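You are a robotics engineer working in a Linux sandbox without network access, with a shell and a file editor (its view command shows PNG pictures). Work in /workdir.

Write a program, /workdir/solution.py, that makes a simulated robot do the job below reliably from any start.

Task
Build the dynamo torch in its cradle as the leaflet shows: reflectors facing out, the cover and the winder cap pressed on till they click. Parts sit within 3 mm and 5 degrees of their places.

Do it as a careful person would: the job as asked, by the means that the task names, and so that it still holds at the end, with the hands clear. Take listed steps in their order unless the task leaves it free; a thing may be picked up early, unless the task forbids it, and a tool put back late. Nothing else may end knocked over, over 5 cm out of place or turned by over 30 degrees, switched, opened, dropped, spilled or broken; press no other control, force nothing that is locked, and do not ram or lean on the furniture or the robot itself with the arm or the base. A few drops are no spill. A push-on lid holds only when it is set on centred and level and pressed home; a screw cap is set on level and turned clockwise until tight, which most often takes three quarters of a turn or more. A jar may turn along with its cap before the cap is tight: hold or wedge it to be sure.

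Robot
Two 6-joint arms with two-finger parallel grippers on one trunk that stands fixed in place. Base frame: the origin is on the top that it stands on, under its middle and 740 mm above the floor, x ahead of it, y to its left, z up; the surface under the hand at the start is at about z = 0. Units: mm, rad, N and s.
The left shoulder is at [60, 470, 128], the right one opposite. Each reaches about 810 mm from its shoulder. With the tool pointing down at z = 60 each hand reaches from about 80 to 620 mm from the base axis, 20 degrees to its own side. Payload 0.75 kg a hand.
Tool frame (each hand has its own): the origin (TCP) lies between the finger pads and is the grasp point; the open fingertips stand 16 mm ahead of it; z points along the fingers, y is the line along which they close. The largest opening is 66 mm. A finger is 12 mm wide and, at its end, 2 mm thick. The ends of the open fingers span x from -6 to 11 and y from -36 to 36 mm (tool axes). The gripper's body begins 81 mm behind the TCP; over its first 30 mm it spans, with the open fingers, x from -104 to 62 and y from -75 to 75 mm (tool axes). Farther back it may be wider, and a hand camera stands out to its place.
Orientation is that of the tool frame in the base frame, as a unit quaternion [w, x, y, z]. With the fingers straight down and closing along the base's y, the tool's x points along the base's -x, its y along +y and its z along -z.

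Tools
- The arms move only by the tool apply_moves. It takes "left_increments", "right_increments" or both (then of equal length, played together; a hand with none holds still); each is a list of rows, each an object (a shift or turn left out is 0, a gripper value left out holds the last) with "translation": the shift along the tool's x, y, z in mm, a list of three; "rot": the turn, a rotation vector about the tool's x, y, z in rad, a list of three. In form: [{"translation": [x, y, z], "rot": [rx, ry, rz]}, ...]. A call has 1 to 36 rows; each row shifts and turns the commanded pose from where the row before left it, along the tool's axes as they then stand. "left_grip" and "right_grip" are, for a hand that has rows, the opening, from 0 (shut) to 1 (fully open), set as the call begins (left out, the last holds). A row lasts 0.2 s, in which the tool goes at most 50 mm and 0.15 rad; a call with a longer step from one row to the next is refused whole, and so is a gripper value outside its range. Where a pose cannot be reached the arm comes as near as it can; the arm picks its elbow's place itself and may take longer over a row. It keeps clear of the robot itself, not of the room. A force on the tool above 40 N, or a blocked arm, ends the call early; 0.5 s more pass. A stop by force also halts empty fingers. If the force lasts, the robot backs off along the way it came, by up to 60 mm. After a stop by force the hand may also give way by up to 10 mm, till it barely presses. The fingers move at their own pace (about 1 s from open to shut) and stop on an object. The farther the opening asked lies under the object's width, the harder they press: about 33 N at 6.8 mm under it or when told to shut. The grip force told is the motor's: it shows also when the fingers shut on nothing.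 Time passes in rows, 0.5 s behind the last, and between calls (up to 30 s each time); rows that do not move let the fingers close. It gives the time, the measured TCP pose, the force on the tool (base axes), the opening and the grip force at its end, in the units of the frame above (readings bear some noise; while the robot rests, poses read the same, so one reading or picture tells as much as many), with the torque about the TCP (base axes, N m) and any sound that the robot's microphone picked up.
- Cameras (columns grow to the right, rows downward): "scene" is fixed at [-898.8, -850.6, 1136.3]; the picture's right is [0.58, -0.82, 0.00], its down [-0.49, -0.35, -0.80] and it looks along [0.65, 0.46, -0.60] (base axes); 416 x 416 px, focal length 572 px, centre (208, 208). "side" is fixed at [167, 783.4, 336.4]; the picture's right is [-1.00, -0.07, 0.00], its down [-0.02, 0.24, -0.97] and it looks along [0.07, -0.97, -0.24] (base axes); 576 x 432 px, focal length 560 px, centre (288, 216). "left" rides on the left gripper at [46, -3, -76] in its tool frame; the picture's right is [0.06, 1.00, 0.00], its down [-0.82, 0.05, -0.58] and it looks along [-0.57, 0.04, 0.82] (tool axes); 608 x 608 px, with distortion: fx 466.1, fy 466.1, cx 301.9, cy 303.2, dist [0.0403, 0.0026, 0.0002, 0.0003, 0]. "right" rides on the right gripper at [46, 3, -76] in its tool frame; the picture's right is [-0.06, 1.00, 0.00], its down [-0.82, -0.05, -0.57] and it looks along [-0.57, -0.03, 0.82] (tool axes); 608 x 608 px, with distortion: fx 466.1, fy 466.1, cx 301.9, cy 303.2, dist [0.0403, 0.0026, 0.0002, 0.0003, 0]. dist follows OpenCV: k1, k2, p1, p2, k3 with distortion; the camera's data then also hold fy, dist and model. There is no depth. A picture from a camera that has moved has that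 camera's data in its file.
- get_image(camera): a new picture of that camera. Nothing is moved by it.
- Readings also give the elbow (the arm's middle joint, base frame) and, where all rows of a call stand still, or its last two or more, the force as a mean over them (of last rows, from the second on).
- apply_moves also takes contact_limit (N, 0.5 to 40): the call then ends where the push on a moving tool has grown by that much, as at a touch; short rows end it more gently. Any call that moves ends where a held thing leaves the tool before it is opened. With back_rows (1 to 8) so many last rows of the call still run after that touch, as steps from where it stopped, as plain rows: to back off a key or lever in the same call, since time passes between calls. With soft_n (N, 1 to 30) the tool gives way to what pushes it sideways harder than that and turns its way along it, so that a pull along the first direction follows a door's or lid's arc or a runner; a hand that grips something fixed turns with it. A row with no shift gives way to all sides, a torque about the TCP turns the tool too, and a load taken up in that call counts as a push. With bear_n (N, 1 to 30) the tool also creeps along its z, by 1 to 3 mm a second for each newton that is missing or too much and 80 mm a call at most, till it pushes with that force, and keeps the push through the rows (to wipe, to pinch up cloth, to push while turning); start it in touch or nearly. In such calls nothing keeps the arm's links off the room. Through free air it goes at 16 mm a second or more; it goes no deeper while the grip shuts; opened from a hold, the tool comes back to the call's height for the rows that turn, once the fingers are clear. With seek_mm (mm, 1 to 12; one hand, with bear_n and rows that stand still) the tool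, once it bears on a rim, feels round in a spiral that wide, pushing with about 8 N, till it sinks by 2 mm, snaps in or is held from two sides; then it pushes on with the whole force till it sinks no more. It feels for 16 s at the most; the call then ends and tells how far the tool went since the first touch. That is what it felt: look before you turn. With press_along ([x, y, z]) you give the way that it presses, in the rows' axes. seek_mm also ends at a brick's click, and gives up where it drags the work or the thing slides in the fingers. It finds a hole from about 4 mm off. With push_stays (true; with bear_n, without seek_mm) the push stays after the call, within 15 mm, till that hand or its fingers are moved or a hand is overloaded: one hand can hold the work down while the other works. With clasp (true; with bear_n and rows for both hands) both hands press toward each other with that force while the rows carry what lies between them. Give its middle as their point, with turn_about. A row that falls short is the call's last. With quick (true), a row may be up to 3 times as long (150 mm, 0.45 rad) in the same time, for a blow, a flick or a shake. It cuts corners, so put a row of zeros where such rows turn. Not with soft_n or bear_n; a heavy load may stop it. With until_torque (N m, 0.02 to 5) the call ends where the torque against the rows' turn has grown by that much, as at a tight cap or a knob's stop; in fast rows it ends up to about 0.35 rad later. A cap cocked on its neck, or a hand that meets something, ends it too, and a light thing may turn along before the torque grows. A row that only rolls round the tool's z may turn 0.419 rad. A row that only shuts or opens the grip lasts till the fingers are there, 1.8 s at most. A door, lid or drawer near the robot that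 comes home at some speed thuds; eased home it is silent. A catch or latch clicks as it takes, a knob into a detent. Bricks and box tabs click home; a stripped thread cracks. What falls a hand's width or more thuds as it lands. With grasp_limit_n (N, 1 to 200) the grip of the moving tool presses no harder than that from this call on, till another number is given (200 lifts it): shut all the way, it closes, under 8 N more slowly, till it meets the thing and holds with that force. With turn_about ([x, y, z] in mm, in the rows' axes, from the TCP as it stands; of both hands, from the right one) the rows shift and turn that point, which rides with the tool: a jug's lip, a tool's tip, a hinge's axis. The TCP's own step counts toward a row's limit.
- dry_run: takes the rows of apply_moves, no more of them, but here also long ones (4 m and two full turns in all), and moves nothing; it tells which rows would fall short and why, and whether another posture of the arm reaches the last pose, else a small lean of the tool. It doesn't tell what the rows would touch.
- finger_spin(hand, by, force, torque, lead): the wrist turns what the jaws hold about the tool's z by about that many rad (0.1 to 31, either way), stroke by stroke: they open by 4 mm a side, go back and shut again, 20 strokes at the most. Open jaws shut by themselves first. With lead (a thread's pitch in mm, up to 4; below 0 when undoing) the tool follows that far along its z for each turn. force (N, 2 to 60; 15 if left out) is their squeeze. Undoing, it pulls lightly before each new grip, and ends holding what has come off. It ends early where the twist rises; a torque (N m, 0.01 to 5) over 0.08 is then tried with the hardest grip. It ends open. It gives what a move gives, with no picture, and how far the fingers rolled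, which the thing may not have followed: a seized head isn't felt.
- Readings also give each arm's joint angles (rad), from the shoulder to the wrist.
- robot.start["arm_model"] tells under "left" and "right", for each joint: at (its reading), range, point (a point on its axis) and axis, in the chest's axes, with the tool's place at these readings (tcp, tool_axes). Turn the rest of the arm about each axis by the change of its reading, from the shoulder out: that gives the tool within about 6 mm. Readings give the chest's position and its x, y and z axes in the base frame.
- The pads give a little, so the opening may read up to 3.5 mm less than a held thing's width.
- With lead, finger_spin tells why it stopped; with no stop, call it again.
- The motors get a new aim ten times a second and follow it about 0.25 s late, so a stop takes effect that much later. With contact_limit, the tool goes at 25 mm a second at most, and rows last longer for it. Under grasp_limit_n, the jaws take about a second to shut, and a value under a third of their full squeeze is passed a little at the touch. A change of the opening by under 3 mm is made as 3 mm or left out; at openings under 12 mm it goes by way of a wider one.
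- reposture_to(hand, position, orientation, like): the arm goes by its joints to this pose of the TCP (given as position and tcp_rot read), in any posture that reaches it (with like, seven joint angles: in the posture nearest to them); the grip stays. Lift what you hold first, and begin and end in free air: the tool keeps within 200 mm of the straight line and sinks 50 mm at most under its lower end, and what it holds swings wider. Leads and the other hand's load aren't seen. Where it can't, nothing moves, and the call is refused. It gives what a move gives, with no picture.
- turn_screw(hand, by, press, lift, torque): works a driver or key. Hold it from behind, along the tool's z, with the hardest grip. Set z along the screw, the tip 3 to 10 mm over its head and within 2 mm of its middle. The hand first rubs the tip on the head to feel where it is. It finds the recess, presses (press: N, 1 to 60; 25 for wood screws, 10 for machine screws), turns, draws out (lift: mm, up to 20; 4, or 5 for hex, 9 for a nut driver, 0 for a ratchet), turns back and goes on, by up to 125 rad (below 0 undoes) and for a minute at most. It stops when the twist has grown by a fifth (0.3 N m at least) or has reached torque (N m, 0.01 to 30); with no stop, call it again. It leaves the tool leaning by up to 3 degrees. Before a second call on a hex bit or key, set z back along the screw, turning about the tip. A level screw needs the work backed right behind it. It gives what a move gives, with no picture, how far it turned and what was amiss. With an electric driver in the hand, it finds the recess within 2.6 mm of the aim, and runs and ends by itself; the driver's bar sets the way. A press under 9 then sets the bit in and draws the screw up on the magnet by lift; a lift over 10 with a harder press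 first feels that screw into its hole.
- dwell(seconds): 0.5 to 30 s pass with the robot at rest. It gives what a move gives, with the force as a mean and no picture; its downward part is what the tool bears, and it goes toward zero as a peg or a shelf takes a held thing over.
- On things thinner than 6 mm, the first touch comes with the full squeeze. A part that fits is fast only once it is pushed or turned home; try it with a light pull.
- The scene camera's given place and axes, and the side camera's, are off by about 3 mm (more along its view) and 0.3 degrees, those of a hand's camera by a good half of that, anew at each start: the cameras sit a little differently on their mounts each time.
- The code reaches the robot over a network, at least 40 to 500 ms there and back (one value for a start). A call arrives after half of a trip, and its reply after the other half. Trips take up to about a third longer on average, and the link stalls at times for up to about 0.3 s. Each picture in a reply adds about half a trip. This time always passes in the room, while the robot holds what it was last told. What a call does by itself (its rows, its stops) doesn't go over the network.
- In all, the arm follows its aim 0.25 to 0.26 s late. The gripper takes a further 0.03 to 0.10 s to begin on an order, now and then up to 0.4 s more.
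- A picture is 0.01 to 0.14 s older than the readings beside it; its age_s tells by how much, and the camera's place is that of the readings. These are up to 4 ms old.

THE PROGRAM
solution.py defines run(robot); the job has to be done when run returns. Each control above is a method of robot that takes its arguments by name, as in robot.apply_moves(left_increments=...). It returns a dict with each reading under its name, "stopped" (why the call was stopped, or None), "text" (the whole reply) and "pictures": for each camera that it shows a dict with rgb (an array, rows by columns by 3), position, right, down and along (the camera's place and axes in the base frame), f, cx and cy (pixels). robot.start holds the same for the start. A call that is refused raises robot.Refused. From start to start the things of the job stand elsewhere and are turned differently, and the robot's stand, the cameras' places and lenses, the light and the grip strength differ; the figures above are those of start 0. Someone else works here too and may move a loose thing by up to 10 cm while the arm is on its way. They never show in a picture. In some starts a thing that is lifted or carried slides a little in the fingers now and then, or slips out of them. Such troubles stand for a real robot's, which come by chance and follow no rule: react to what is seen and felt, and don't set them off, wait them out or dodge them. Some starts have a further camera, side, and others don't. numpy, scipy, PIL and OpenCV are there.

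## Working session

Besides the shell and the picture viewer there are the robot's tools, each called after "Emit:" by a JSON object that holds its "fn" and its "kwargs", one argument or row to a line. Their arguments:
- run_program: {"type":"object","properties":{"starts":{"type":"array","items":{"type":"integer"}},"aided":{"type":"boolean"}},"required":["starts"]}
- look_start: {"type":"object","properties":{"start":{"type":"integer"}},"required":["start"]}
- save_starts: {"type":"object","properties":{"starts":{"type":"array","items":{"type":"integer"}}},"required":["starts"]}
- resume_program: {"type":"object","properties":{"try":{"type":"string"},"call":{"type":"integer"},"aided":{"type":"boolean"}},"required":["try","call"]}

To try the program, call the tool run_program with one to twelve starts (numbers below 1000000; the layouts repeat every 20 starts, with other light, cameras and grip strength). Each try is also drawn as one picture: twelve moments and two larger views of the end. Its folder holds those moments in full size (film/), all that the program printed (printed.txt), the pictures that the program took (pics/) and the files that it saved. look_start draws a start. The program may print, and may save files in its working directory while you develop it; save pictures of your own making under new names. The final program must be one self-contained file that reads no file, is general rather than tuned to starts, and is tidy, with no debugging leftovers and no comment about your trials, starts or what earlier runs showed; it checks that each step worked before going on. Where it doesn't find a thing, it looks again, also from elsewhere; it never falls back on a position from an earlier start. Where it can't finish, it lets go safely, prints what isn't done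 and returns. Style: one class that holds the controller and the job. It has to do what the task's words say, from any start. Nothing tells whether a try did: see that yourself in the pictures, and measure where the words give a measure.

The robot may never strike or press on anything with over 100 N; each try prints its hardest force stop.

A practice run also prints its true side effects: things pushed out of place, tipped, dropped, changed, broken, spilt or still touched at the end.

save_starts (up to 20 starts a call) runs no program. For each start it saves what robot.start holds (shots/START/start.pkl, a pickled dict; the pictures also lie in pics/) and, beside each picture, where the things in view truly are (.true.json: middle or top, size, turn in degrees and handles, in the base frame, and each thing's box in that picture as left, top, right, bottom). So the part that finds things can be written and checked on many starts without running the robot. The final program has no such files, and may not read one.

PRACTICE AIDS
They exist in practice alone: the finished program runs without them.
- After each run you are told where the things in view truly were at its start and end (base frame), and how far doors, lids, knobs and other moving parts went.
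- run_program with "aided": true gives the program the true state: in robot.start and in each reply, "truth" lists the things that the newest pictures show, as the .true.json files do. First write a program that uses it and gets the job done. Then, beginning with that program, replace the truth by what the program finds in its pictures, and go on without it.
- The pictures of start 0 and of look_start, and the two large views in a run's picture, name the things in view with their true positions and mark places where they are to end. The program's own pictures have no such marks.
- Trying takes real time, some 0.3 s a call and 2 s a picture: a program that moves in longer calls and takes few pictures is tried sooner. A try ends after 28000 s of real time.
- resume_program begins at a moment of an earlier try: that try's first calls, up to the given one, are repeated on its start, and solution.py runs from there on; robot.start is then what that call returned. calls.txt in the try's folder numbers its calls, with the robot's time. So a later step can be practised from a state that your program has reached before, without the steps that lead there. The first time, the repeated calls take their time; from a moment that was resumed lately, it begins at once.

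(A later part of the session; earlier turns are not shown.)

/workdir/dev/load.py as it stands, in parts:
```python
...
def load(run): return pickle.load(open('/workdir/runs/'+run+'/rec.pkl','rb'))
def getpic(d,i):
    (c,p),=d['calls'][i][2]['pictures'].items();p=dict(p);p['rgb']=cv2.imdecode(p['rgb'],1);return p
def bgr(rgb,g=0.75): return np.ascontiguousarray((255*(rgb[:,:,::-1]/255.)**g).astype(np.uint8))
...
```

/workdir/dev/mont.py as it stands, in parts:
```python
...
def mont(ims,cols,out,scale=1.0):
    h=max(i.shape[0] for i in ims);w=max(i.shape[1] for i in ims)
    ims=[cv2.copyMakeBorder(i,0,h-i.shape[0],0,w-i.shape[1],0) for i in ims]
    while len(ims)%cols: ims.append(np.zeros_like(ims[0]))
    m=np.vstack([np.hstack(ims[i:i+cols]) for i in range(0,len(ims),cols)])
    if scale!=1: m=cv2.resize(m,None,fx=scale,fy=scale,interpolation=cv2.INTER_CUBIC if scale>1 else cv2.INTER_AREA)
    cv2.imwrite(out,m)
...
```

```bash
cd /workdir && cat src/5_motion.py src/6_seeing.py src/7_handling.py
```

```text
class Trouble(Exception):
    """A step that did not work out."""


class TorchBuilder:
    """Holds the controller of both arms, what they know of the table, and the job."""

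    def __init__(self, robot):
        self.robot = robot
        self.reply = robot.start
        self.arms = [make_arm(robot.start, hand) for hand in ('left', 'right')]
        self.leaflet = None
        self.places = {}
        self.fitted = []
        self.take_readings(robot.start)

    # ------------------------------------------------------------ moving

    def take_readings(self, reply):
        self.reply = reply
        for arm in self.arms:
            angles = np.array(reply[arm.hand + '_joint angles'])[arm.real]
            T, points, axes = forward(arm, angles)
            rounding = np.array(reply[arm.hand + '_position']) - T[:3, 3]
            arm.read = angles + np.linalg.lstsq(np.cross(axes, T[:3, 3] - points).T, rounding, rcond=0.1)[0]
            arm.opening = reply[arm.hand + '_opening']
        return reply

    def joints(self, arm):
        return arm.read + arm.offset

    def tool(self, arm):
        """Where the tool truly is."""
        return forward(arm, self.joints(arm))[0]

    def other(self, arm):
        return self.arms[arm is self.arms[0]]

    def anchor(self, arm):
        """Rows are relative and their sum drifts: give the robot the present aim anew, as an absolute pose."""
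        arm.trim = np.zeros(6)
        aim = arm.read + lead(arm, arm.read, 0, 0)
        T = forward(arm, aim)[0]
        x, y, z, w = Rotation.from_matrix(T[:3, :3]).as_quat().tolist()
        try:
            self.take_readings(self.robot.reposture_to(hand=arm.hand, position=T[:3, 3].tolist(), orientation=[w, x, y, z],
                                                       like=self.reply[arm.hand + '_joint angles']))
        except self.robot.Refused:
            pass
        arm.aim = aim

    def send(self, arm, rows, opening=None, **options):
        if opening is not None:
            options[arm.hand + '_grip'] = float(np.clip(opening / FULL_OPENING, 0, 1))
        return self.take_readings(self.robot.apply_moves(**{arm.hand + '_increments': rows}, **options))

    def follow(self, arm, path, opening=None, push=None, **options):
        """Plays postures, one a row, leading each joint by its sag and friction. Returns why it was stopped.

        push: the force straight down, in N, where the tool may be in touch."""
        before, heading, aims = self.joints(arm), np.zeros(6), []
        for q in path:
            moving = np.abs(q - before) > 0.0012
            heading, before = np.where(moving, np.sign(q - before), heading), np.where(moving, q, before)
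            aims.append(q - arm.offset + lead(arm, q, heading, push or 0))
        poses, rows = forward(arm, np.array([arm.aim] + aims))[0], []
        for a, b in zip(poses, poses[1:]):
            step = untwist(inv(a) @ b)
            n = int(max(np.linalg.norm(step[:3]) / 49, np.linalg.norm(step[3:]) / 0.148)) + 1
            rows += [{'translation': (rot(-step[3:] * i / n) @ step[:3] / n).tolist(), 'rot': (step[3:] / n).tolist()}
                     for i in range(n)]
        for first in range(0, len(rows), 36):
            stopped = self.send(arm, rows[first:first + 36], opening, **options)['stopped']
            if stopped:
                arm.aim = arm.read + lead(arm, arm.read, 0, 0)
                return stopped
        arm.aim = aims[-1]
        if push is None:
            arm.trim += 0.6 * np.abs(heading) * np.clip(path[-1] - self.joints(arm), -0.012, 0.012)
        return None

    def paced(self, arm, corners, speed):
        """Postures, one a row, through these corners at speed mm a row, eased at both ends."""
        corners = np.array(corners)
        poses = forward(arm, corners)[0]
        cost = [max(np.linalg.norm(step[:3]) / speed, np.linalg.norm(step[3:]) / 0.13, 1e-6)
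                for step in (untwist(inv(a) @ b) for a, b in zip(poses, poses[1:]))]
        at = np.r_[0, np.cumsum(cost)]
        n = int(np.ceil(at[-1] + min(1.0, at[-1])))
        pace = np.minimum(1, np.minimum(np.arange(n) + 1, n - np.arange(n)) / 2)
        times = at[-1] * np.cumsum(pace) / pace.sum()
        return np.stack([np.interp(times, at, column) for column in corners.T], 1)

    def line(self, arm, q, goal):
        """Postures along the straight way from posture q to the tool pose goal, or None."""
        T = forward(arm, q)[0]
        step = untwist(inv(T) @ goal)
        n = int(max(np.linalg.norm(step[:3]) / 12, np.linalg.norm(step[3:]) / 0.1)) + 1
        path = [q]
        for i in range(n):
            path.append(converge(arm, T @ twist(step * (i + 1) / n), path[-1]))
            if path[-1] is None:
                return None
        return path

    def slide(self, arm, goal, speed=15.0, opening=None, **options):
        """Moves the tool straight to goal. Returns why it was stopped."""
        path = self.line(arm, self.joints(arm), goal)
        if path is None:
            raise Trouble('the %s arm cannot reach that far' % arm.hand)
        return self.follow(arm, self.paced(arm, path, speed), opening, **options)

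    def settle(self, arm, goal, within, tries=6):
        """Corrects the tool's pose till the point between the fingertips is within so many mm of goal."""
        for _ in range(tries):
            error = untwist(inv(goal @ TIPS) @ self.tool(arm) @ TIPS)
            if max(np.hypot(*error[:2]), abs(error[2]) / 1.5, np.linalg.norm(error[3:]) * 35) < within:
                return True
            self.slide(arm, goal)
        return False

    def clearance(self, arm, postures, opening, ignore=()):
        """For each posture, how far the arm and its load stay from everything known, but the things to ignore."""
        hand, links = body_points(arm, postures, opening)
        if arm.load is not None:
            T = forward(arm, np.atleast_2d(postures))[0] @ arm.load.pose
            hand = np.concatenate([hand, arm.load.part.outline @ T[:, :3, :3].transpose(0, 2, 1) + T[:, None, :3, 3]], 1)
        points = np.concatenate([hand, links], 1)
        girth = np.r_[np.zeros(hand.shape[1]), np.full(links.shape[1], 35.0)]
        other = self.other(arm)
        gaps = [trunk_distance(points)]
        if 'other arm' not in ignore:
            other_hand, other_links = body_points(other, self.joints(other), other.opening)
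            gaps += [cKDTree(other_hand[0]).query(points)[0] - 40, cKDTree(other_links[0]).query(points)[0] - 70]
        if self.leaflet is not None:
            gaps.append(leaflet_distance(apply(inv(self.leaflet), points)))
        gaps += [part.distance(apply(inv(T), points)) for part, T in self.places.items() if part not in ignore]
        return np.minimum((np.min(gaps, axis=0) - girth).min(1), plinth_distance(arm, hand).min(1))

    def route(self, arm, goal, opening):
        """The corners of a way to the posture goal that keeps clear, as low as it can be."""
        here = self.joints(arm)
        ends = [forward(arm, q)[0] for q in (here, goal)]
        hub = arm.points[1] + (230, -np.sign(arm.points[1][1]) * 260, 0)
        best, best_gap = None, -np.inf
        for height in (0, 100, 140, 200, 290):
            up, down = (self.line(arm, q, raised(T, max(0, height - T[2, 3]))) for q, T in zip((here, goal), ends))
            if up is None or down is None:
                continue
            middle = posture(arm, pose((*hub[:2], max(height, 100)), DOWN))
            for between in ([], [np.r_[middle[:5], up[-1][5]], np.r_[middle[:5], down[-1][5]]]):
                turns = [up[-1]] + between + [down[-1]]
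                across = [q for a, b in zip(turns, turns[1:]) for q in np.linspace(a, b, int(np.abs(b - a).max() / 0.06) + 2)]
                way = np.array(up + across + down[::-1])
                gaps = self.clearance(arm, way, opening)
                tips = forward(arm, way)[0] @ TIPS
                gone = np.minimum(*(np.abs(way - q).max(1) for q in (here, goal)))
                wanted = np.minimum(30, min(gaps[0], gaps[-1]) - 2 + 60 * gone)
                gap = min((gaps - wanted).min(), tips[:, 2, 3].min() - min(40, tips[0, 2, 3] - 3, tips[-1, 2, 3] - 3))
                if gap >= 0:
                    return way
                if gap > best_gap:
                    best, best_gap = way, gap
        if best_gap < -12:
            raise Trouble('the %s arm has no clear way' % arm.hand)
        return best

    def travel(self, arm, goal, opening=None):
        """Takes the tool through free air to the pose goal."""
        q = posture(arm, goal)
        if q is None:
            raise Trouble('the %s arm cannot reach that far' % arm.hand)
        self.anchor(arm)
        way = self.route(arm, q, max(arm.opening, opening or 0))
        return self.follow(arm, self.paced(arm, way, 45 if arm.load is None else 30), opening)

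    def park(self, arm):
        side = np.sign(arm.points[1][1])
        self.travel(arm, pose(arm.points[1] * (1, 1, 0) + (230, -side * 30, 230), rot((0, 0, 0)) @ DOWN))

    def viewpoint(self, arm, point, distance, yaw, lean=0.0, row=-0.22):
        """The tool pose from which the camera sees point, row focal lengths below the picture's middle."""
        R = rot((0, 0, yaw)) @ rot((0, lean, 0)) @ DOWN
        ray = arm.mount[:3, :3] @ unit(np.array([0, row, 1.0]))
        return pose(point - R @ (arm.mount[:3, 3] + distance * ray), R)
    # ------------------------------------------------------------ calibrating

    def calibrate(self):
        """Fits the joints' offsets, the cameras' lean and the shell's place to all sightings of the shell."""
        def unpack(x):
            for arm, own in zip(self.arms, x[3:].reshape(2, 9)):
                arm.offset = own[:6] * 0.04
                arm.mount = TIPS @ pose(R=rot(own[6:] * 0.003)) @ inv(TIPS) @ arm.finger_mount
            self.places[SHELL] = upright(x[0], x[1], 0, x[2] / 100)

        def errors(x):
            unpack(x)
            out = [x[3:]]
            for arm in self.arms:
                if arm.sightings:
                    reads, poses, weights = (np.array(column) for column in zip(*arm.sightings))
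                    cameras = forward(arm, reads + arm.offset)[0] @ arm.mount
                    gaps = np.linalg.inv(cameras @ poses) @ self.places[SHELL]
                    out.append(np.einsum('nij,nj->ni', weights, np.c_[gaps[:, :3, 3], rotvec(gaps[:, :3, :3])]).ravel())
            return np.concatenate(out)

        shell = self.places[SHELL]
        start = np.r_[shell[:2, 3], yaw_of(shell) * 100, np.ravel([np.r_[arm.offset / 0.04, 0, 0, 0] for arm in self.arms])]
        unpack(least_squares(errors, start, loss='soft_l1', f_scale=2.0).x)

    def note_shell(self, view, fit):
        spread = 4 * np.linalg.inv(fit.information + 1e-6 * np.eye(6)) + np.diag(np.square([0.25] * 3 + [0.002] * 3))
        view.arm.sightings.append((view.read, fit.pose, np.linalg.cholesky(np.linalg.inv(spread)).T))

    def look(self, arm):
        return develop(make_view(self.robot.get_image(camera=arm.hand)['pictures'][arm.hand], arm))

    def bodies(self, view, but):
        """The other known things in the camera's axes, which may hide the one looked for or lie behind it."""
        to_camera = inv(camera_of(view))
        bodies = [(part, to_camera @ T) for part, T in self.places.items()]
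        if view.arm.load is not None:
            bodies.append((view.arm.load.part, inv(view.arm.mount) @ view.arm.load.pose))
        return [(part, T) for part, T in bodies if part is not but]

    def sight_shell(self, view, reach):
        """Measures the shell in this picture without trusting the camera's place."""
        expected = inv(camera_of(view)) @ self.places[SHELL]
        scales = (0.9, 0.95, 1, 1.05, 1.1) if reach > 10 else (0.98, 1, 1.02)
        rough = match(view, SHELL, [pose(expected[:3, 3] * (k - 1)) @ spun(SHELL, expected, yaw)
                                    for k in scales for yaw in np.array([-2, -1, 0, 1, 2]) * min(0.06, reach / 400)], reach)
        if rough is None:
            return None
        fits = [refine(view, SHELL, rough.pose, (10, 10, 10, 0.08, 0.08, 0.08), self.bodies(view, SHELL), reaches)
                for reaches in ((14, 9, 6, 4, 2.5), (7, 5, 4, 2.5))]
        return max((fit for fit in fits if fit is not None), key=lambda fit: fit.fit, default=None)

    def views_of(self, arm, point, distances, leans, margin, row=-0.22):
        """The postures, with their tool poses, from which the arm can look at point."""
        poses = [self.viewpoint(arm, point, distance, yaw, lean, row)
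                 for distance in distances for lean in leans for yaw in np.arange(12) * 30 * DEG]
        options = [(q, T) for q, T in ((posture(arm, T), T) for T in poses) if q is not None]
        if not options:
            return []
        gaps = self.clearance(arm, np.array([q for q, _ in options]), FULL_OPENING)
        return [option for option, gap in zip(options, gaps) if gap > margin]

    def learn_arm(self, arm):
        """Looks at the shell from postures that differ as much as they can, to calibrate the arm."""
        visited = []
        for _ in range(8):
            distances = (170, 210, 260) if visited else (230, 270)
            options = self.views_of(arm, self.places[SHELL][:3, 3] + (0, 0, 15), distances, (-0.3, 0, 0.25), 35)
            if len(arm.sightings) >= 5 or not options:
                break
            q, T = max(options, key=lambda o: min((np.abs((o[0] - q) * (2, 2, 2, 1, 1, 0.6)).sum() for q in visited),
                                                  default=-np.abs(o[0] - arm.read).sum()))
            visited.append(q)
            self.travel(arm, T, FULL_OPENING)
            view = self.look(arm)
            fit = self.sight_shell(view, 45 if len(arm.sightings) < 2 else 15)
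            if fit is not None and fit.fit > 0.55 and fit.count > 150:
                self.note_shell(view, fit)
                self.calibrate()

    def locate(self, view, part, expected, reach, spread):
        """Measures a part that stands near the pose expected and is turned by spread at most."""
        spread = min(spread, part.period / 2)
        rough = match_standing(view, part, expected, reach, np.linspace(-spread, spread, 2 * int(spread / 0.15) + 1))
        if rough is not None:
            rough = match_standing(view, part, rough.place, 4, (0, -0.1, -0.05, 0.05, 0.1) if spread else (0,))
        if rough is None:
            return None
        camera = camera_of(view)
        fit = refine(view, part, inv(camera) @ rough.place, (4, 4, 1.2, 0.012, 0.012, 0.1), self.bodies(view, part), (9, 6, 4, 2.5))
        if fit is not None:
            fit.place, fit.suits, fit.seen = camera @ fit.pose, rough.suits, rough.seen
        return fit
    # ------------------------------------------------------------ handling

    def grip_pose(self, part, turn):
        """The part's pose in the tool's axes when it is held as meant."""
        return inv(upright(0, 0, part.grip, turn) @ pose(R=DOWN) @ inv(TIPS))

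    def seat(self, part, turn=0.0):
        return self.places[SHELL] @ upright(part.seat[0], 0, part.seat[1], turn)

    def ease(self, arm, goal, opening, ignore, rise=60):
        """The arm's least clearance on the way down to the tool pose goal; -inf where it cannot go."""
        postures = [posture(arm, raised(goal, height)) for height in (0, rise)]
        if any(q is None for q in postures):
            return -np.inf
        return self.clearance(arm, np.array(postures), opening, ['other arm'] + ignore).min()

    def grips(self, arm, part, place):
        """The ways in which the arm can take the part from this place: its clearance, and the turn of the grip."""
        step = 30 * DEG if part.period == 0 else min(part.period, 180 * DEG)
        turns = np.arange(round(360 * DEG / step)) * step
        opening = min(FULL_OPENING, part.width + 18)
        ways = [(self.ease(arm, place @ inv(self.grip_pose(part, turn)), opening, [part]), turn) for turn in turns]
        return [way for way in ways if way[0] > 2]

    def seatings(self, arm, part, held):
        """The turns of the seat at which the arm can set the part in, when it holds it in the pose held."""
        turn = -yaw_of(inv(held) @ pose(R=DOWN))
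        turns = [0.0] if part.period > 180 * DEG else [turn, turn + np.pi]
        if 0 < part.period <= 180 * DEG:
            turns = [round(turn / part.period) * part.period for turn in turns]
        ways = [(self.ease(arm, self.seat(part, turn) @ inv(held), part.width + 8, [SHELL, part] + self.fitted), turn) for turn in turns]
        return [way for way in ways if way[0] > 2]

    def rest(self, arm, rows, opening=None, **options):
        return self.send(arm, [{}] * rows, opening, **options)

    def pick(self, arm, part, turn):
        held = self.grip_pose(part, turn)
        wide = min(FULL_OPENING, part.width + 18)
        top = part.high[2] - part.grip
        self.travel(arm, raised(self.places[part] @ inv(held), top + 45), FULL_OPENING)
        for reach, spread, height in ((30, 0.3, top + 12), (6, 0.1, 0)):
            fit = self.locate(self.look(arm), part, self.places[part], reach, spread)
            if fit is None or fit.fit < 0.4:
                raise Trouble('the %s is not where it was' % part.name)
            yaw = yaw_of(fit.place if part.period else self.places[part])
            self.places[part] = upright(*fit.place[:3, 3], yaw)
            goal = self.places[part] @ inv(held)
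            if height:
                self.slide(arm, raised(goal, height))
        self.settle(arm, raised(goal, top + 6), 1.5, 3)
        self.rest(arm, 1, wide)
        self.slide(arm, raised(goal, 1), 8)
        self.settle(arm, goal, 1.2, 4)
        before = inv(self.tool(arm)) @ self.places[part]
        self.rest(arm, 1, 0)
        arm.load = SimpleNamespace(part=part, pose=pose((before[0, 3], 0, before[2, 3]), held[:3, :3]))
        del self.places[part]
        self.slide(arm, raised(self.tool(arm), 35), 10)
        self.measure_load(arm, self.look(arm))

    def measure_load(self, arm, view):
        part, T = arm.load.part, inv(arm.mount) @ arm.load.pose
        fit = refine(view, part, T, (2, 1, 1.5, 0.01, 0.03, 0.03), self.bodies(view, part), (12, 7, 4, 2.5))
        if fit is not None:
            arm.load.pose = arm.mount @ fit.pose
        return fit
```

```bash
cd /workdir && for f in rec aid x4 x5; do echo "#### $f"; cat src/$f.py; done; for f in load q1 mont; do echo "#### $f"; cat dev/$f.py; done; ls runs; cat runs/009_start1/printed.txt | head -120
```

```text
#### rec

import pickle, time, traceback
np.set_printoptions(precision=2, suppress=True, linewidth=190)
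class Rec:
    def __init__(s, robot):
        s.r = robot; s.start = robot.start; s.Refused = robot.Refused; s.calls = []; s.n = 0; s.truth = {}
        s.note(robot.start)
    def note(s, r):
        for t in r.get('truth', None) or []:
            s.truth[t['name']] = t
    def __getattr__(s, name):
        f = getattr(s.r, name)
        def call(**kw):
            s.n += 1
            try: r = f(**kw)
            except s.Refused as e:
                s.calls.append((name, kw, str(e))); print('   REFUSED', name, e); raise
            s.note(r)
            k = dict(r); k['pictures'] = {c: {a: (cv2.imencode('.png', b)[1] if a == 'rgb' else b) for a, b in p.items()} for c, p in r.get('pictures', {}).items()}
            s.calls.append((name, kw, k))
            if r.get('stopped'): print('   STOPPED', s.n, name, r['stopped'])
            return r
        return call
    def save(s, extra=None): pickle.dump(dict(start=s.start, calls=s.calls, extra=extra), open('rec.pkl', 'wb'))
#### aid
TRUE = {'shell':'torch shell','cover':'torch cover','winder':'torch winder'}
def true_pose(rec, part):
    t = rec.truth[TRUE.get(part.name, part.name)]
    return upright(*t['centre'][:2], 0, t['yaw'] * DEG) @ pose((-part.middle[0] if part is WINDER else 0, 0, 0))
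def six(T):
    u = untwist(T); return np.r_[u[:3], u[3:] / DEG]
def spy(b, rec):
    for n in ('locate', 'measure_load', 'sight_shell'):
        def wrap_(f, n=n):
            def g(*a, **k):
                r = f(*a, **k)
                print('  ', rec.n, n, None if r is None else 'fit %.2f n %d' % (r.fit, r.count), end=' ')
                if r is not None and n == 'locate': print(a[1].name, 'suits %.2f' % r.suits, six(inv(a[2]) @ r.place), 'z %.1f' % r.place[2, 3], end='')
                if n == 'measure_load': print(a[0].load.pose[:3, 3], six(a[0].load.pose @ pose(R=rot((0, np.pi, 0))))[3:], 'open', a[0].opening, end='')
                print(); return r
            return g
        setattr(b, n, wrap_(getattr(b, n)))
def prepare(b, rec):
    t = rec.truth['leaflet']
    b.leaflet = upright(*t['centre'][:2], 0, t['yaw'] * DEG) @ pose((0, -96, 0))
    for p in [SHELL] + PARTS: b.places[p] = true_pose(rec, p)
    for arm in b.arms[::-1]: b.park(arm)
    for arm, s in zip(b.arms, (1, -1)):
        views = []
        for yaw in (0, 1.0 * s):
            b.travel(arm, pose((250, s * 300, 230), rot((0, 0, yaw)) @ DOWN))
            views.append(make_view(rec.get_image(camera=arm.hand)['pictures'][arm.hand], arm))
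        arm.tint = table_tint(views)
        arm.mount = arm.finger_mount = measure_mount([develop(v) for v in views])
        b.learn_arm(arm); b.park(arm)
        print(arm.hand, 'offset', arm.offset / DEG, 'shell', six(inv(true_pose(rec, SHELL)) @ b.places[SHELL]))
#### x4
def run(robot):
    rec = Rec(robot); b = TorchBuilder(rec); spy(b, rec); log = []
    def show(tag, arm, seat):
        r = b.reply
        print('  ', rec.n, tag, six(inv(seat) @ b.tool(arm) @ arm.load.pose), 'F', r[arm.hand + '_ft_force'], 'open', arm.opening, '|', ' / '.join(l for l in r['text'].split('\n') if not l.startswith(('left', 'right', 'chest', 'time'))))
    try:
        prepare(b, rec); last = None
        for part in PARTS:
            print('==', part.name)
            opts = []
            for arm in b.arms:
                for gap, turn in b.grips(arm, part, b.places[part]):
                    for gap2, turn2 in b.seatings(arm, part, b.grip_pose(part, turn)):
                        opts.append((min(gap, 15) + min(gap2, 15) - np.linalg.norm(b.places[part][:3, 3] - arm.points[1]) / 100 - np.linalg.norm(b.seat(part)[:3, 3] - arm.points[1]) / 100, arm, turn, turn2))
            _, arm, turn, turn2 = max(opts, key=lambda o: o[0])
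            if last is not None and last is not arm: b.park(last)
            last = arm
            print(arm.hand, turn, turn2)
            b.pick(arm, part, turn)
            seat = b.seat(part, turn2)
            b.travel(arm, raised(seat, part.entry + 22) @ inv(arm.load.pose))
            view = b.look(arm); b.measure_load(arm, view)
            cam = camera_of(view)
            fit = refine(view, SHELL, inv(cam) @ b.places[SHELL], (1, 1, 1, .01, .01, .01), b.bodies(view, SHELL))
            if fit: print('   shell fit %.2f n %d' % (fit.fit, fit.count), six(inv(b.places[SHELL]) @ cam @ fit.pose))
            rng = np.random.default_rng(PARTS.index(part)); at = lambda h, d=(0, 0): seat @ pose((*d, h)) @ inv(arm.load.pose)
            rel = lambda: six(inv(seat) @ b.tool(arm) @ arm.load.pose)
            entry = part.entry
            if part is COVER:
                b.settle(arm, at(45), 1.0, 3); b.settle(arm, at(12), 1.0, 4); entry = 5
            for k in range(22):
                d = rng.uniform(-1.8, 1.8, 2) * (k < 12)
                b.slide(arm, at(entry + 3.5, d), 8); b.settle(arm, at(entry + 3, d), 0.8, 3); r0 = rel()
                b.slide(arm, at(entry - 3, d), 2, push=0); r1 = rel()
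                print('   peck', k, d, r0, r1, 'IN' if r1[2] < entry - 1.7 else '', b.reply['stopped'] or '')
                log.append((part.name, d, r0, r1))
                if k >= 12 and r1[2] < entry - 1.7: break
                b.slide(arm, raised(b.tool(arm), entry + 4 - r1[2]), 3, push=0)
                if k % 4 == 3: b.measure_load(arm, b.look(arm))
            here = rel()
            b.slide(arm, at(0, here[:2]), 2, push=0); show('down', arm, seat)
            for f in (3, 6, 10) + ((15, 20, 25, 30) if part in (COVER, CAP) else ()):
                b.follow(arm, [b.joints(arm)] * 2, push=f); show('push %d' % f, arm, seat)
            b.look(arm)
            b.follow(arm, [b.joints(arm)] * 2, push=0); show('relax', arm, seat)
            b.rest(arm, 1, min(66, part.width + 12)); show('open', arm, seat)
            b.places[part] = seat; b.fitted.append(part); arm.load = None
            b.slide(arm, raised(b.tool(arm), 55), 10); b.rest(arm, 1, 66)
            view = b.look(arm); cam = camera_of(view)
            fit = refine(view, part, inv(cam) @ seat, (2, 2, 3, .03, .03, .05), b.bodies(view, part), (12, 7, 4, 2.5))
            if fit: print('   seated fit %.2f n %d' % (fit.fit, fit.count), six(inv(seat) @ cam @ fit.pose), rec.truth[TRUE.get(part.name, part.name)])
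        b.park(last)
    except Exception: traceback.print_exc()
    print('time', b.reply['time'], rec.n); rec.save(log)
#### x5
def run(robot):
    rec = Rec(robot); b = TorchBuilder(rec); log = []
    def snap(arm, tag):
        v = make_view(rec.get_image(camera=arm.hand)['pictures'][arm.hand], arm); log.append((tag, arm.hand, len(rec.calls) - 1, arm.read.copy(), arm.opening)); return v
    try:
        for arm in b.arms[::-1]: b.park(arm)
        for arm, s in zip(b.arms, (1, -1)):
            q = posture(arm, pose((250, s * 220, 240), DOWN)); views = []
            for roll in np.arange(-3, 4) * 2 * np.pi / 7:
                q[5] = roll
                b.travel(arm, forward(arm, q)[0], 66); views.append(snap(arm, 'survey'))
            arm.tint = table_tint(views)
            arm.mount = arm.finger_mount = measure_mount([develop(v) for v in views[::2]])
            b.park(arm)
        t = rec.truth['leaflet']
        b.leaflet = upright(*t['centre'][:2], 0, t['yaw'] * DEG) @ pose((0, -96, 0))
        b.places[SHELL] = true_pose(rec, SHELL)
        b.look = lambda arm: develop(snap(arm, 'shell'))
        for arm in b.arms: b.learn_arm(arm); b.park(arm)
    except Exception: traceback.print_exc()
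    print('time', b.reply['time'], rec.n, [len(a.sightings) for a in b.arms], [(n, t['centre']) for n, t in rec.truth.items() if 'bin' in n]); rec.save(dict(log=log, truth=rec.truth, offsets=[a.offset for a in b.arms], mounts=[a.mount for a in b.arms], shell=b.places[SHELL]))
#### load
import pickle,numpy as np,cv2,sys
sys.path.insert(0,'/workdir/dev')
from mont import mont
np.set_printoptions(precision=2, suppress=True, linewidth=190)
def load(run): return pickle.load(open('/workdir/runs/'+run+'/rec.pkl','rb'))
def getpic(d,i):
    (c,p),=d['calls'][i][2]['pictures'].items();p=dict(p);p['rgb']=cv2.imdecode(p['rgb'],1);return p
def bgr(rgb,g=0.75): return np.ascontiguousarray((255*(rgb[:,:,::-1]/255.)**g).astype(np.uint8))
def crop(im,c,r,k):
    M=np.array([[k,0,k*(r-c[0])],[0,k,k*(r-c[1])]],float);return cv2.warpAffine(im,M,(int(2*r*k),)*2,flags=cv2.INTER_CUBIC)
#### q1
from load import *
d=load(sys.argv[1]);ims=[]
for n in map(int,sys.argv[2:]):
    im=bgr(getpic(d,n-1)['rgb'],.8);cv2.putText(im,str(n),(5,600),0,.7,(0,255,255),2);ims.append(im)
mont(ims,3,'/workdir/pics/t.png',0.85 if len(ims)>6 else 1)
#### mont
import sys,cv2,numpy as np
def mont(ims,cols,out,scale=1.0):
    h=max(i.shape[0] for i in ims);w=max(i.shape[1] for i in ims)
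    ims=[cv2.copyMakeBorder(i,0,h-i.shape[0],0,w-i.shape[1],0) for i in ims]
    while len(ims)%cols: ims.append(np.zeros_like(ims[0]))
    m=np.vstack([np.hstack(ims[i:i+cols]) for i in range(0,len(ims),cols)])
    if scale!=1: m=cv2.resize(m,None,fx=scale,fy=scale,interpolation=cv2.INTER_CUBIC if scale>1 else cv2.INTER_AREA)
    cv2.imwrite(out,m)
if __name__=='__main__':
    cols=int(sys.argv[1]);sc=float(sys.argv[2])
    ims=[]
    for f in sys.argv[3:]:
        im=cv2.imread(f); cv2.putText(im,f.split('/')[-1][:-4],(5,im.shape[0]-8),0,0.6,(0,255,255),1); ims.append(im)
    mont(ims,cols,'/workdir/pics/t.png',sc)
002_start17
003_start1
004_start1
005_start1
006_start14
006_start18
006_start2
006_start7
007_start1
008_start1
008_start9
009_start1
010_start20
010_start23
010_start24
010_start25
010_start28
010_start29
010_start30
010_start32
010_start33
010_start35
010_start36
010_start37
   13 sight_shell fit 0.88 n 1284 
   16 sight_shell fit 0.74 n 1156 
   19 sight_shell fit 0.88 n 1281 
   22 sight_shell fit 0.81 n 1185 
   25 sight_shell fit 0.88 n 1405 
left offset [-0.    0.19 -0.37 -1.74 -2.79 -2.76] shell [-4.09 15.07  0.    0.    0.    0.61]
   36 sight_shell fit 0.82 n 1107 
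   40 sight_shell fit 0.79 n 1009 
   43 sight_shell fit 0.85 n 1335 
   46 sight_shell fit 0.74 n 958 
   49 sight_shell fit 0.69 n 986 
right offset [-0.45  0.63 -0.79 -0.5   1.73  0.15] shell [ 1.3   3.22  0.    0.    0.   -0.86]
== reflector block
left 0.0 0.0
   54 locate fit 0.95 n 246 reflector block suits 0.75 [ 1.61  6.08  0.76  0.05 -0.18 -0.73] z 0.8
   56 locate fit 0.95 n 283 reflector block suits 0.72 [ 0.2   0.18 -0.32  0.14 -0.17  0.05] z 0.4
   62 measure_load fit 0.93 n 219 [ 1.36  0.17 28.75] [ 0.12 -0.52 -0.01] open 43.3
   65 measure_load fit 0.92 n 216 [ 1.36  0.18 28.8 ] [ 0.09 -0.36  0.01] open 43.3
   shell fit 0.68 n 782 [-0.61  0.58 -0.31 -0.12 -0.14 -0.04]
   peck 0 [ 0.49 -0.83] [ 0.59 -0.67 12.72  0.08 -0.04  0.  ] [ 1.33 -0.09  7.79  0.07  0.09 -0.03] IN 
   peck 1 [-1.65 -1.74] [-1.02 -1.26 13.03  0.12 -0.01 -0.03] [-1.55 -1.8   8.52  0.1  -0.09 -0.01]  
   peck 2 [1.13 1.49] [ 1.3   1.77 13.01  0.07 -0.01  0.02] [ 1.97  2.81  8.63  0.2  -0.11  0.02]  
   peck 3 [0.38 0.83] [ 0.69  0.38 12.52  0.17  0.15  0.01] [-0.29  2.04  7.1   0.06 -0.01 -0.13] IN 
   88 measure_load fit 0.90 n 212 [ 1.47  0.15 28.67] [ 0.18 -0.24  0.1 ] open 43.3
   peck 4 [0.16 1.57] [-0.06  1.56 13.17  0.05  0.03  0.08] [ 0.87  1.04  7.8   0.1  -0.35 -0.03] IN 
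   peck 5 [ 1.14 -1.79] [ 1.64 -1.35 13.21  0.16 -0.16 -0.  ] [ 0.53 -2.1   7.31 -0.11  0.28  0.02] IN 
   peck 6 [ 1.29 -1.68] [ 0.66 -1.95 12.74 -0.05  0.18  0.03] [ 0.29 -2.73  7.61 -0.17  0.16 -0.04] IN 
   peck 7 [ 0.83 -1.17] [ 1.   -1.93 12.55 -0.02  0.11  0.02] [ 0.62 -1.13  8.37 -0.01 -0.16 -0.16]  
   108 measure_load fit 0.90 n 213 [ 1.4   0.16 28.99] [ 0.23 -0.14  0.08] open 43.3
   peck 8 [1.31 0.15] [ 0.78  0.01 13.74 -0.1   0.05 -0.01] [ 2.09  1.74  7.82  0.26 -0.29  0.05] IN 
   peck 9 [-0.72 -0.28] [-0.41  0.3  13.3   0.13 -0.13 -0.03] [ 0.09  0.08  7.73  0.18 -0.46  0.13] IN 
   peck 10 [-1.7  -1.35] [-1.17 -1.84 13.4   0.12 -0.1  -0.14] [-1.68 -1.11  8.12  0.23 -0.24 -0.07] IN 
   peck 11 [0.61 0.53] [ 0.88 -0.09 13.54 -0.11  0.06 -0.03] [ 0.58  0.42  8.03 -0.01  0.11 -0.06] IN 
   124 measure_load fit 0.90 n 211 [ 1.42  0.17 28.85] [ 0.15 -0.2   0.09] open 43.3
   peck 12 [ 0. -0.] [ 0.46  0.03 13.98 -0.01 -0.02 -0.01] [-0.58  0.24  8.67  0.08  0.13 -0.09]  
   peck 13 [0. 0.] [-0.52  0.14 12.97  0.02  0.15 -0.05] [ 0.58  0.17  8.23  0.17 -0.38 -0.01] IN 
   131 down [ 2.45  1.37  6.1   0.42 -0.66 -0.08] F [-0.9, 1.9, 10.6] open 43.3 | 
   132 push 3 [ 2.56  1.23  5.99  0.33 -0.7  -0.01] F [-1.5, 3.7, 2.3] open 43.3 | 
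   133 push 6 [ 2.66  1.03  5.99  0.33 -0.71 -0.14] F [-1.6, 4.2, 2.1] open 43.3 | 
   134 push 10 [ 2.68  1.    5.98  0.26 -0.78 -0.06] F [-1.2, 1.6, 5.0] open 43.3 | 
   136 relax [ 2.79  0.8   5.98  0.26 -0.78 -0.08] F [-0.9, 2.7, 0.1] open 43.3 | 
   137 open [ 2.68  1.    5.98  0.26 -0.78 -0.06] F [-1.2, 3.2, -1.8] open 56.2 | 
   seated fit 0.41 n 84 [-2.13  0.47  1.78  0.06 -2.49 -0.11] {'name': 'reflector block', 'centre': [234.0, 92.0, 32.0], 'size': [21.0, 44.0, 26.0], 'yaw': -91.0, 'tilt': 21, 'foot_top_z': [16.0, 48.0]}
== cell pack
left 0.0 0.0
   143 locate fit 0.78 n 105 cell pack suits 0.86 [ 0.83  5.59  0.26 -0.13 -0.13 -0.63] z 0.3
   145 locate fit 0.82 n 131 cell pack suits 0.85 [-0.4   0.59  0.07  0.11  0.21  0.06] z 0.3
   151 measure_load fit 0.81 n 93 [ 3.15  0.13 28.33] [0.18 0.87 0.11] open 32.8
   154 measure_load fit 0.81 n 93 [ 3.34 -0.02 27.86] [0.52 0.92 0.35] open 32.8
   shell fit 0.63 n 456 [-0.25  0.51 -0.14 -0.14 -0.12 -0.1 ]
   peck 0 [0.04 1.62] [-0.07  0.49  9.47 -0.07 -0.19  0.04] [-0.1   1.24  3.2   0.14 -0.26 -0.03] IN 
   peck 1 [-1.28  1.62] [-1.34  2.34  8.83  0.26 -0.25 -0.06] [-1.17  1.51  3.39  0.05 -0.39  0.08] IN 
   peck 2 [-0.68 -0.28] [-1.31  0.13  9.25 -0.18 -0.13  0.14] [-0.26 -0.23  3.94 -0.02  0.13 -0.16] IN 
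   peck 3 [ 1.18 -0.33] [ 0.61 -0.1   8.36  0.05  0.18  0.23] [ 1.78  0.28  7.61  0.21 -0.15 -0.3 ]  
   171 measure_load fit 0.81 n 75 [ 3.23 -0.13 30.74] [0.81 1.67 0.57] open 32.8
   peck 4 [ 0.18 -1.7 ] [-0.32 -1.52  8.68 -0.1   0.15 -0.  ] [-0.24 -1.46  4.55  0.11 -0.3  -0.  ]  
   peck 5 [0.91 0.14] [0.31 0.26 9.01 0.04 0.05 0.2 ] [ 2.29  1.36  5.08  0.28 -0.43 -0.08]  
   peck 6 [-0.61  1.04] [-0.32  1.67  9.1  -0.02  0.   -0.08] [-0.82  1.21  3.47  0.21 -0.44  0.27] IN 
   peck 7 [-0.71 -0.17] [-1.46 -0.02  8.78 -0.15  0.13  0.24] [-0.17  1.19  3.64  0.15 -0.15  0.15] IN 
   191 measure_load fit 0.80 n 70 [ 3.27 -0.21 30.78] [1.02 1.87 0.7 ] open 32.8
   peck 8 [-1.32 -0.35] [-1.69 -0.34  9.13  0.05  0.07  0.26] [-1.08  0.3   4.01 -0.07 -0.17  0.08] IN 
   peck 9 [-1.07 -0.86] [-0.71  0.53  9.62 -0.1  -0.2  -0.1 ] [-1.19 -0.81  4.41 -0.07 -0.11 -0.08]  
   peck 10 [ 0.9  -0.79] [ 0.5  -0.91  8.55  0.17 -0.02  0.22] [ 0.67 -1.16  4.14  0.11 -0.11  0.05] IN 
   peck 11 [-0.05  1.73] [ 0.31  2.04  9.94  0.1  -0.04 -0.12] [ 0.31  1.76  4.13  0.05 -0.18  0.34] IN 
   213 measure_load fit 0.75 n 62 [ 3.18 -0.22 30.89] [1.11 1.81 0.74] open 32.8
   peck 12 [0. 0.] [-0.15 -1.38  9.27 -0.32  0.06  0.09] [-0.91 -0.01  4.05  0.12 -0.11 -0.03] IN 
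   219 down [-1.56 -0.53  1.45  0.13 -0.16 -0.05] F [0.5, -3.3, 2.6] open 32.8 | 
   220 push 3 [-1.53 -0.62  1.46  0.14 -0.2  -0.06] F [2.7, -7.3, 0.8] open 32.8 | 
   221 push 6 [-1.53 -0.52  1.46  0.15 -0.2  -0.05] F [1.1, -2.7, 1.2] open 32.8 | 
   222 push 10 [-1.4  -0.62  0.56  0.17 -0.25 -0.07] F [1.4, -5.2, 4.0] open 32.8 | 
   224 relax [-1.28 -0.72  0.46  0.17 -0.27 -0.08] F [0.3, -2.0, -1.8] open 32.8 | 
   225 open [-1.39 -0.52  0.46  0.18 -0.26 -0.06] F [0.6, -1.9, -1.5] open 45.6 | 
   seated fit 0.96 n 100 [-1.62 -0.48  0.94 -0.   -0.51  0.22] {'name': 'cell pack', 'centre': [233.0, 70.0, 27.0], 'size': [17.0, 34.0, 22.0], 'yaw': -91.0, 'tilt': 0, 'foot_top_z': [16.0, 38.0]}
== dynamo
left 0.0 -0.0
   231 locate fit 0.67 n 62 dynamo suits 0.66 [-9.1   5.94  0.67  0.07 -0.33  0.  ] z 0.7
   233 locate fit 0.75 n 77 dynamo suits 0.63 [ 0.01 -0.4   0.35 -0.05 -0.33  0.61] z 1.0
   239 measure_load fit 0.81 n 65 [ 1.96  0.17 23.32] [ 0.03 -1.08 -0.05] open 20.3
   242 measure_load fit 0.78 n 62 [ 2.29  0.18 22.52] [-0.03 -0.92 -0.09] open 20.3
   shell fit 0.64 n 325 [-0.71  0.48 -0.56  0.26 -0.24 -0.11]
   peck 0 [-0.86 -0.73] [-1.42 -0.85  8.09  0.    0.13  0.05] [-1.44 -0.42  3.22  0.13 -0.02  0.03] IN 
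   peck 1 [ 1.13 -1.47] [ 0.39 -1.37  9.88 -0.08  0.09 -0.01] [ 1.59 -0.33  4.21  0.08 -0.12 -0.01] IN 
   peck 2 [0.36 0.82] [-0.06  1.09  8.59 -0.01  0.09  0.  ] [-0.71  0.91  4.64  0.12 -0.21  0.  ]  
   peck 3 [-1.12 -1.6 ] [-2.07 -0.91  8.86 -0.23  0.15  0.03] [-0.06 -2.27  4.14  0.04 -0.4  -0.02] IN 
   261 measure_load fit 0.71 n 54 [ 2.57  0.21 22.13] [-0.08 -0.4  -0.15] open 20.3
   peck 4 [-0.81  0.57] [-1.33  0.8   8.93 -0.01  0.03  0.03] [-0.41  0.91  4.06  0.12 -0.2   0.08] IN 
   peck 5 [ 0.22 -1.26] [-0.24 -2.38  7.29 -0.12  0.27 -0.16] [ 1.16 -1.66  4.54 -0.02 -0.26 -0.02]  
   peck 6 [-0.24  0.61] [ 0.13 -0.03  9.23 -0.07 -0.1   0.07] [-0.12  0.77  3.08 -0.04  0.35 -0.02] IN 
   peck 7 [-0.28  0.48] [-0.23  1.24  9.32  0.09  0.33 -0.06] [ 0.41  1.09  3.9   0.01  0.25 -0.01] IN 
   282 measure_load fit 0.69 n 55 [ 2.66  0.21 22.03] [-0.06 -0.09 -0.2 ] open 20.3
   peck 8 [1.68 0.66] [ 2.32  0.7   8.66 -0.05 -0.01  0.02] [ 1.84  0.94  4.6   0.12 -0.24  0.02]  
   peck 9 [-0.39 -1.13] [-0.99 -1.63  8.55 -0.05  0.17 -0.14] [-0.99 -1.74  5.26 -0.01 -0.04 -0.1 ]  
   peck 10 [-0.55  0.04] [-2.5  -0.52  7.23 -0.04  0.38 -0.02] [-0.22 -0.11  4.37  0.04 -0.06  0.01]  
   peck 11 [1.41 0.99] [ 2.03  1.24  8.37  0.04 -0.03 -0.02] [ 2.2   1.13  4.38  0.09 -0.16 -0.04]  
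   302 measure_load fit 0.66 n 53 [ 2.67  0.22 22.02] [ 0.   -0.13 -0.26] open 20.3
   peck 12 [-0.  0.] [-0.08  0.12  9.38 -0.05 -0.03  0.09] [ 0.7   0.44  4.13  0.12 -0.41  0.2 ] IN 
   305 down [ 0.6   0.04  0.63 -0.17  0.1   0.21] F [-3.4, 10.5, -0.2] open 20.3 | 
   306 push 3 [-0.13  0.04  0.02 -0.15  0.19  0.2 ] F [-0.4, 2.1, 0.2] open 20.3 | 
   307 push 6 [ 0.27  0.28 -0.34 -0.03 -0.06  0.2 ] F [0.8, -1.4, 5.1] open 20.3 | 
   308 push 10 [ 0.27  0.38 -0.34 -0.03 -0.07  0.21] F [0.1, 0.6, 8.4] open 20.3 | 
   310 relax [ 0.38  0.28 -0.34 -0.03 -0.08  0.2 ] F [-0.5, 2.9, 1.4] open 20.3 | 
   311 open [ 1.03  0.15 -0.24 -0.12 -0.24  0.29] F [0.4, -1.8, 0.3] open 34.3 | 
   seated fit 0.68 n 50 [ 0.59  0.08 -0.13  0.04 -0.22  0.03] {'name': 'dynamo', 'centre': [233.0, 43.0, 25.0], 'size': [22.0, 22.0, 18.0], 'yaw': -99.0, 'tilt': 0, 'foot_top_z': [16.0, 35.0]}
== small gear
left 0.0 -0.0
   317 locate fit 0.70 n 83 small gear suits 0.95 [-6.5  -4.62 -0.03 -0.02 -0.16 -0.  ] z -0.0
   319 locate fit 0.59 n 72 small gear suits 0.91 [-0.01  0.05  0.48 -0.04 -0.05 -0.  ] z 0.4
   325 measure_load fit 0.56 n 35 [ 0.47  0.08 23.41] [ 0.23 -0.49 -0.  ] open 10.9
   328 measure_load fit 0.53 n 41 [ 2.01  0.18 20.95] [ 0.15 -0.43 -0.01] open 10.5
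   shell fit 0.70 n 350 [-0.42  0.46 -0.55  0.28  0.16 -0.03]
   peck 0 [-1.49 -0.95] [-1.07 -1.22 12.38 -0.27  0.18  0.08] [-1.43  0.52  5.77  0.21 -0.06 -0.01] IN 
   peck 1 [1.08 0.3 ] [ 1.21  0.93 13.36  0.11 -0.02 -0.12] [ 1.53  0.82 10.79  0.14 -0.33  0.04]  
   peck 2 [-1.46 -0.24] [-1.81 -0.44 11.53 -0.02  0.07 -0.06] [-0.52  0.22 10.11  0.19 -0.42  0.05]  
   peck 3 [-0.08 -1.22] [ 0.51  0.08 12.14  0.03  0.    0.16] [-0.18 -0.01 10.75  0.08  0.01  0.02]  
   345 measure_load fit 0.48 n 38 [ 2.04  0.19 20.84] [ 0.1  -0.43 -0.04] open 10.5
   peck 4 [ 0.84 -1.39] [ 0.81 -1.15 13.43 -0.05 -0.01  0.02] [ 1.47 -0.25 11.02  0.29 -0.39 -0.05]  
   peck 5 [-0.39  0.06] [ 0.11 -0.3  12.36  0.08 -0.03 -0.12] [ 0.36 -0.22 10.76  0.05 -0.18  0.07]  
   peck 6 [-0.25  0.31] [-0.04 -0.34 12.63 -0.05  0.05  0.07] [ 0.72  0.18 10.84 -0.01 -0.12  0.  ]  
   peck 7 [0.86 1.64] [ 0.69  1.94 12.06  0.11 -0.11 -0.01] [ 1.78  2.24 10.78  0.08 -0.38 -0.04]  
   361 measure_load fit 0.54 n 43 [ 2.21  0.16 20.56] [ 0.08 -0.25 -0.09] open 10.5
```

View /workdir/start0/pics/000_scene.png

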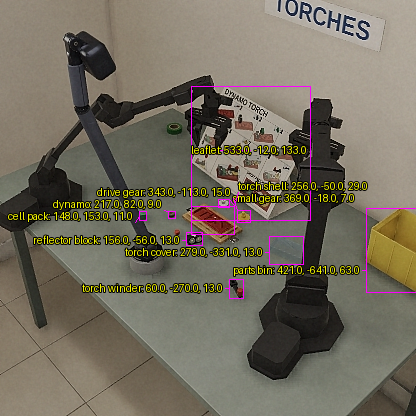

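```bash
cd /workdir/dev && cat > s1.py <<'E'
from load import *
d=load(sys.argv[1]);ims=[]
for tag,hand,i,read,op in d['extra']['log']:
    if tag==sys.argv[2]:
        im=bgr(getpic(d,i)['rgb'],.8);cv2.putText(im,hand+str(i),(5,600),0,.7,(0,255,255),2);ims.append(im)
mont(ims,5 if len(ims)>10 else 4,'/workdir/pics/t.png',0.6)
for n,t in d['extra']['truth'].items(): print(n,t['centre'],t.get('yaw'),t['size'])
E
python3 s1.py 010_start20 survey
```

```text
reflector block [156.0, -56.0, 13.0] 57.0 [21.0, 44.0, 26.0]
cell pack [148.0, 153.0, 11.0] -131.0 [17.0, 34.0, 22.0]
dynamo [217.0, 82.0, 9.0] -51.0 [22.0, 22.0, 18.0]
small gear [369.0, -18.0, 7.0] -53.0 [33.0, 33.0, 14.0]
drive gear [343.0, -113.0, 15.0] -167.0 [42.0, 42.0, 30.0]
torch winder [60.0, -270.0, 13.0] 55.0 [66.0, 19.0, 26.0]
torch cover [279.0, -331.0, 13.0] -87.0 [140.0, 56.0, 27.0]
winder cap [158.0, 12.0, 6.0] 164.0 [16.0, 16.0, 11.0]
torch shell [256.0, -50.0, 29.0] -103.0 [140.0, 56.0, 34.0]
leaflet [533.0, -12.0, 133.0] -108.0 [420.0, 193.0, 265.0]
parts bin [421.0, -641.0, 63.0] -13.0 [150.0, 235.0, 125.0]
insulating tape [657.0, 413.0, 10.0] -103.0 [62.0, 62.0, 19.0]
```

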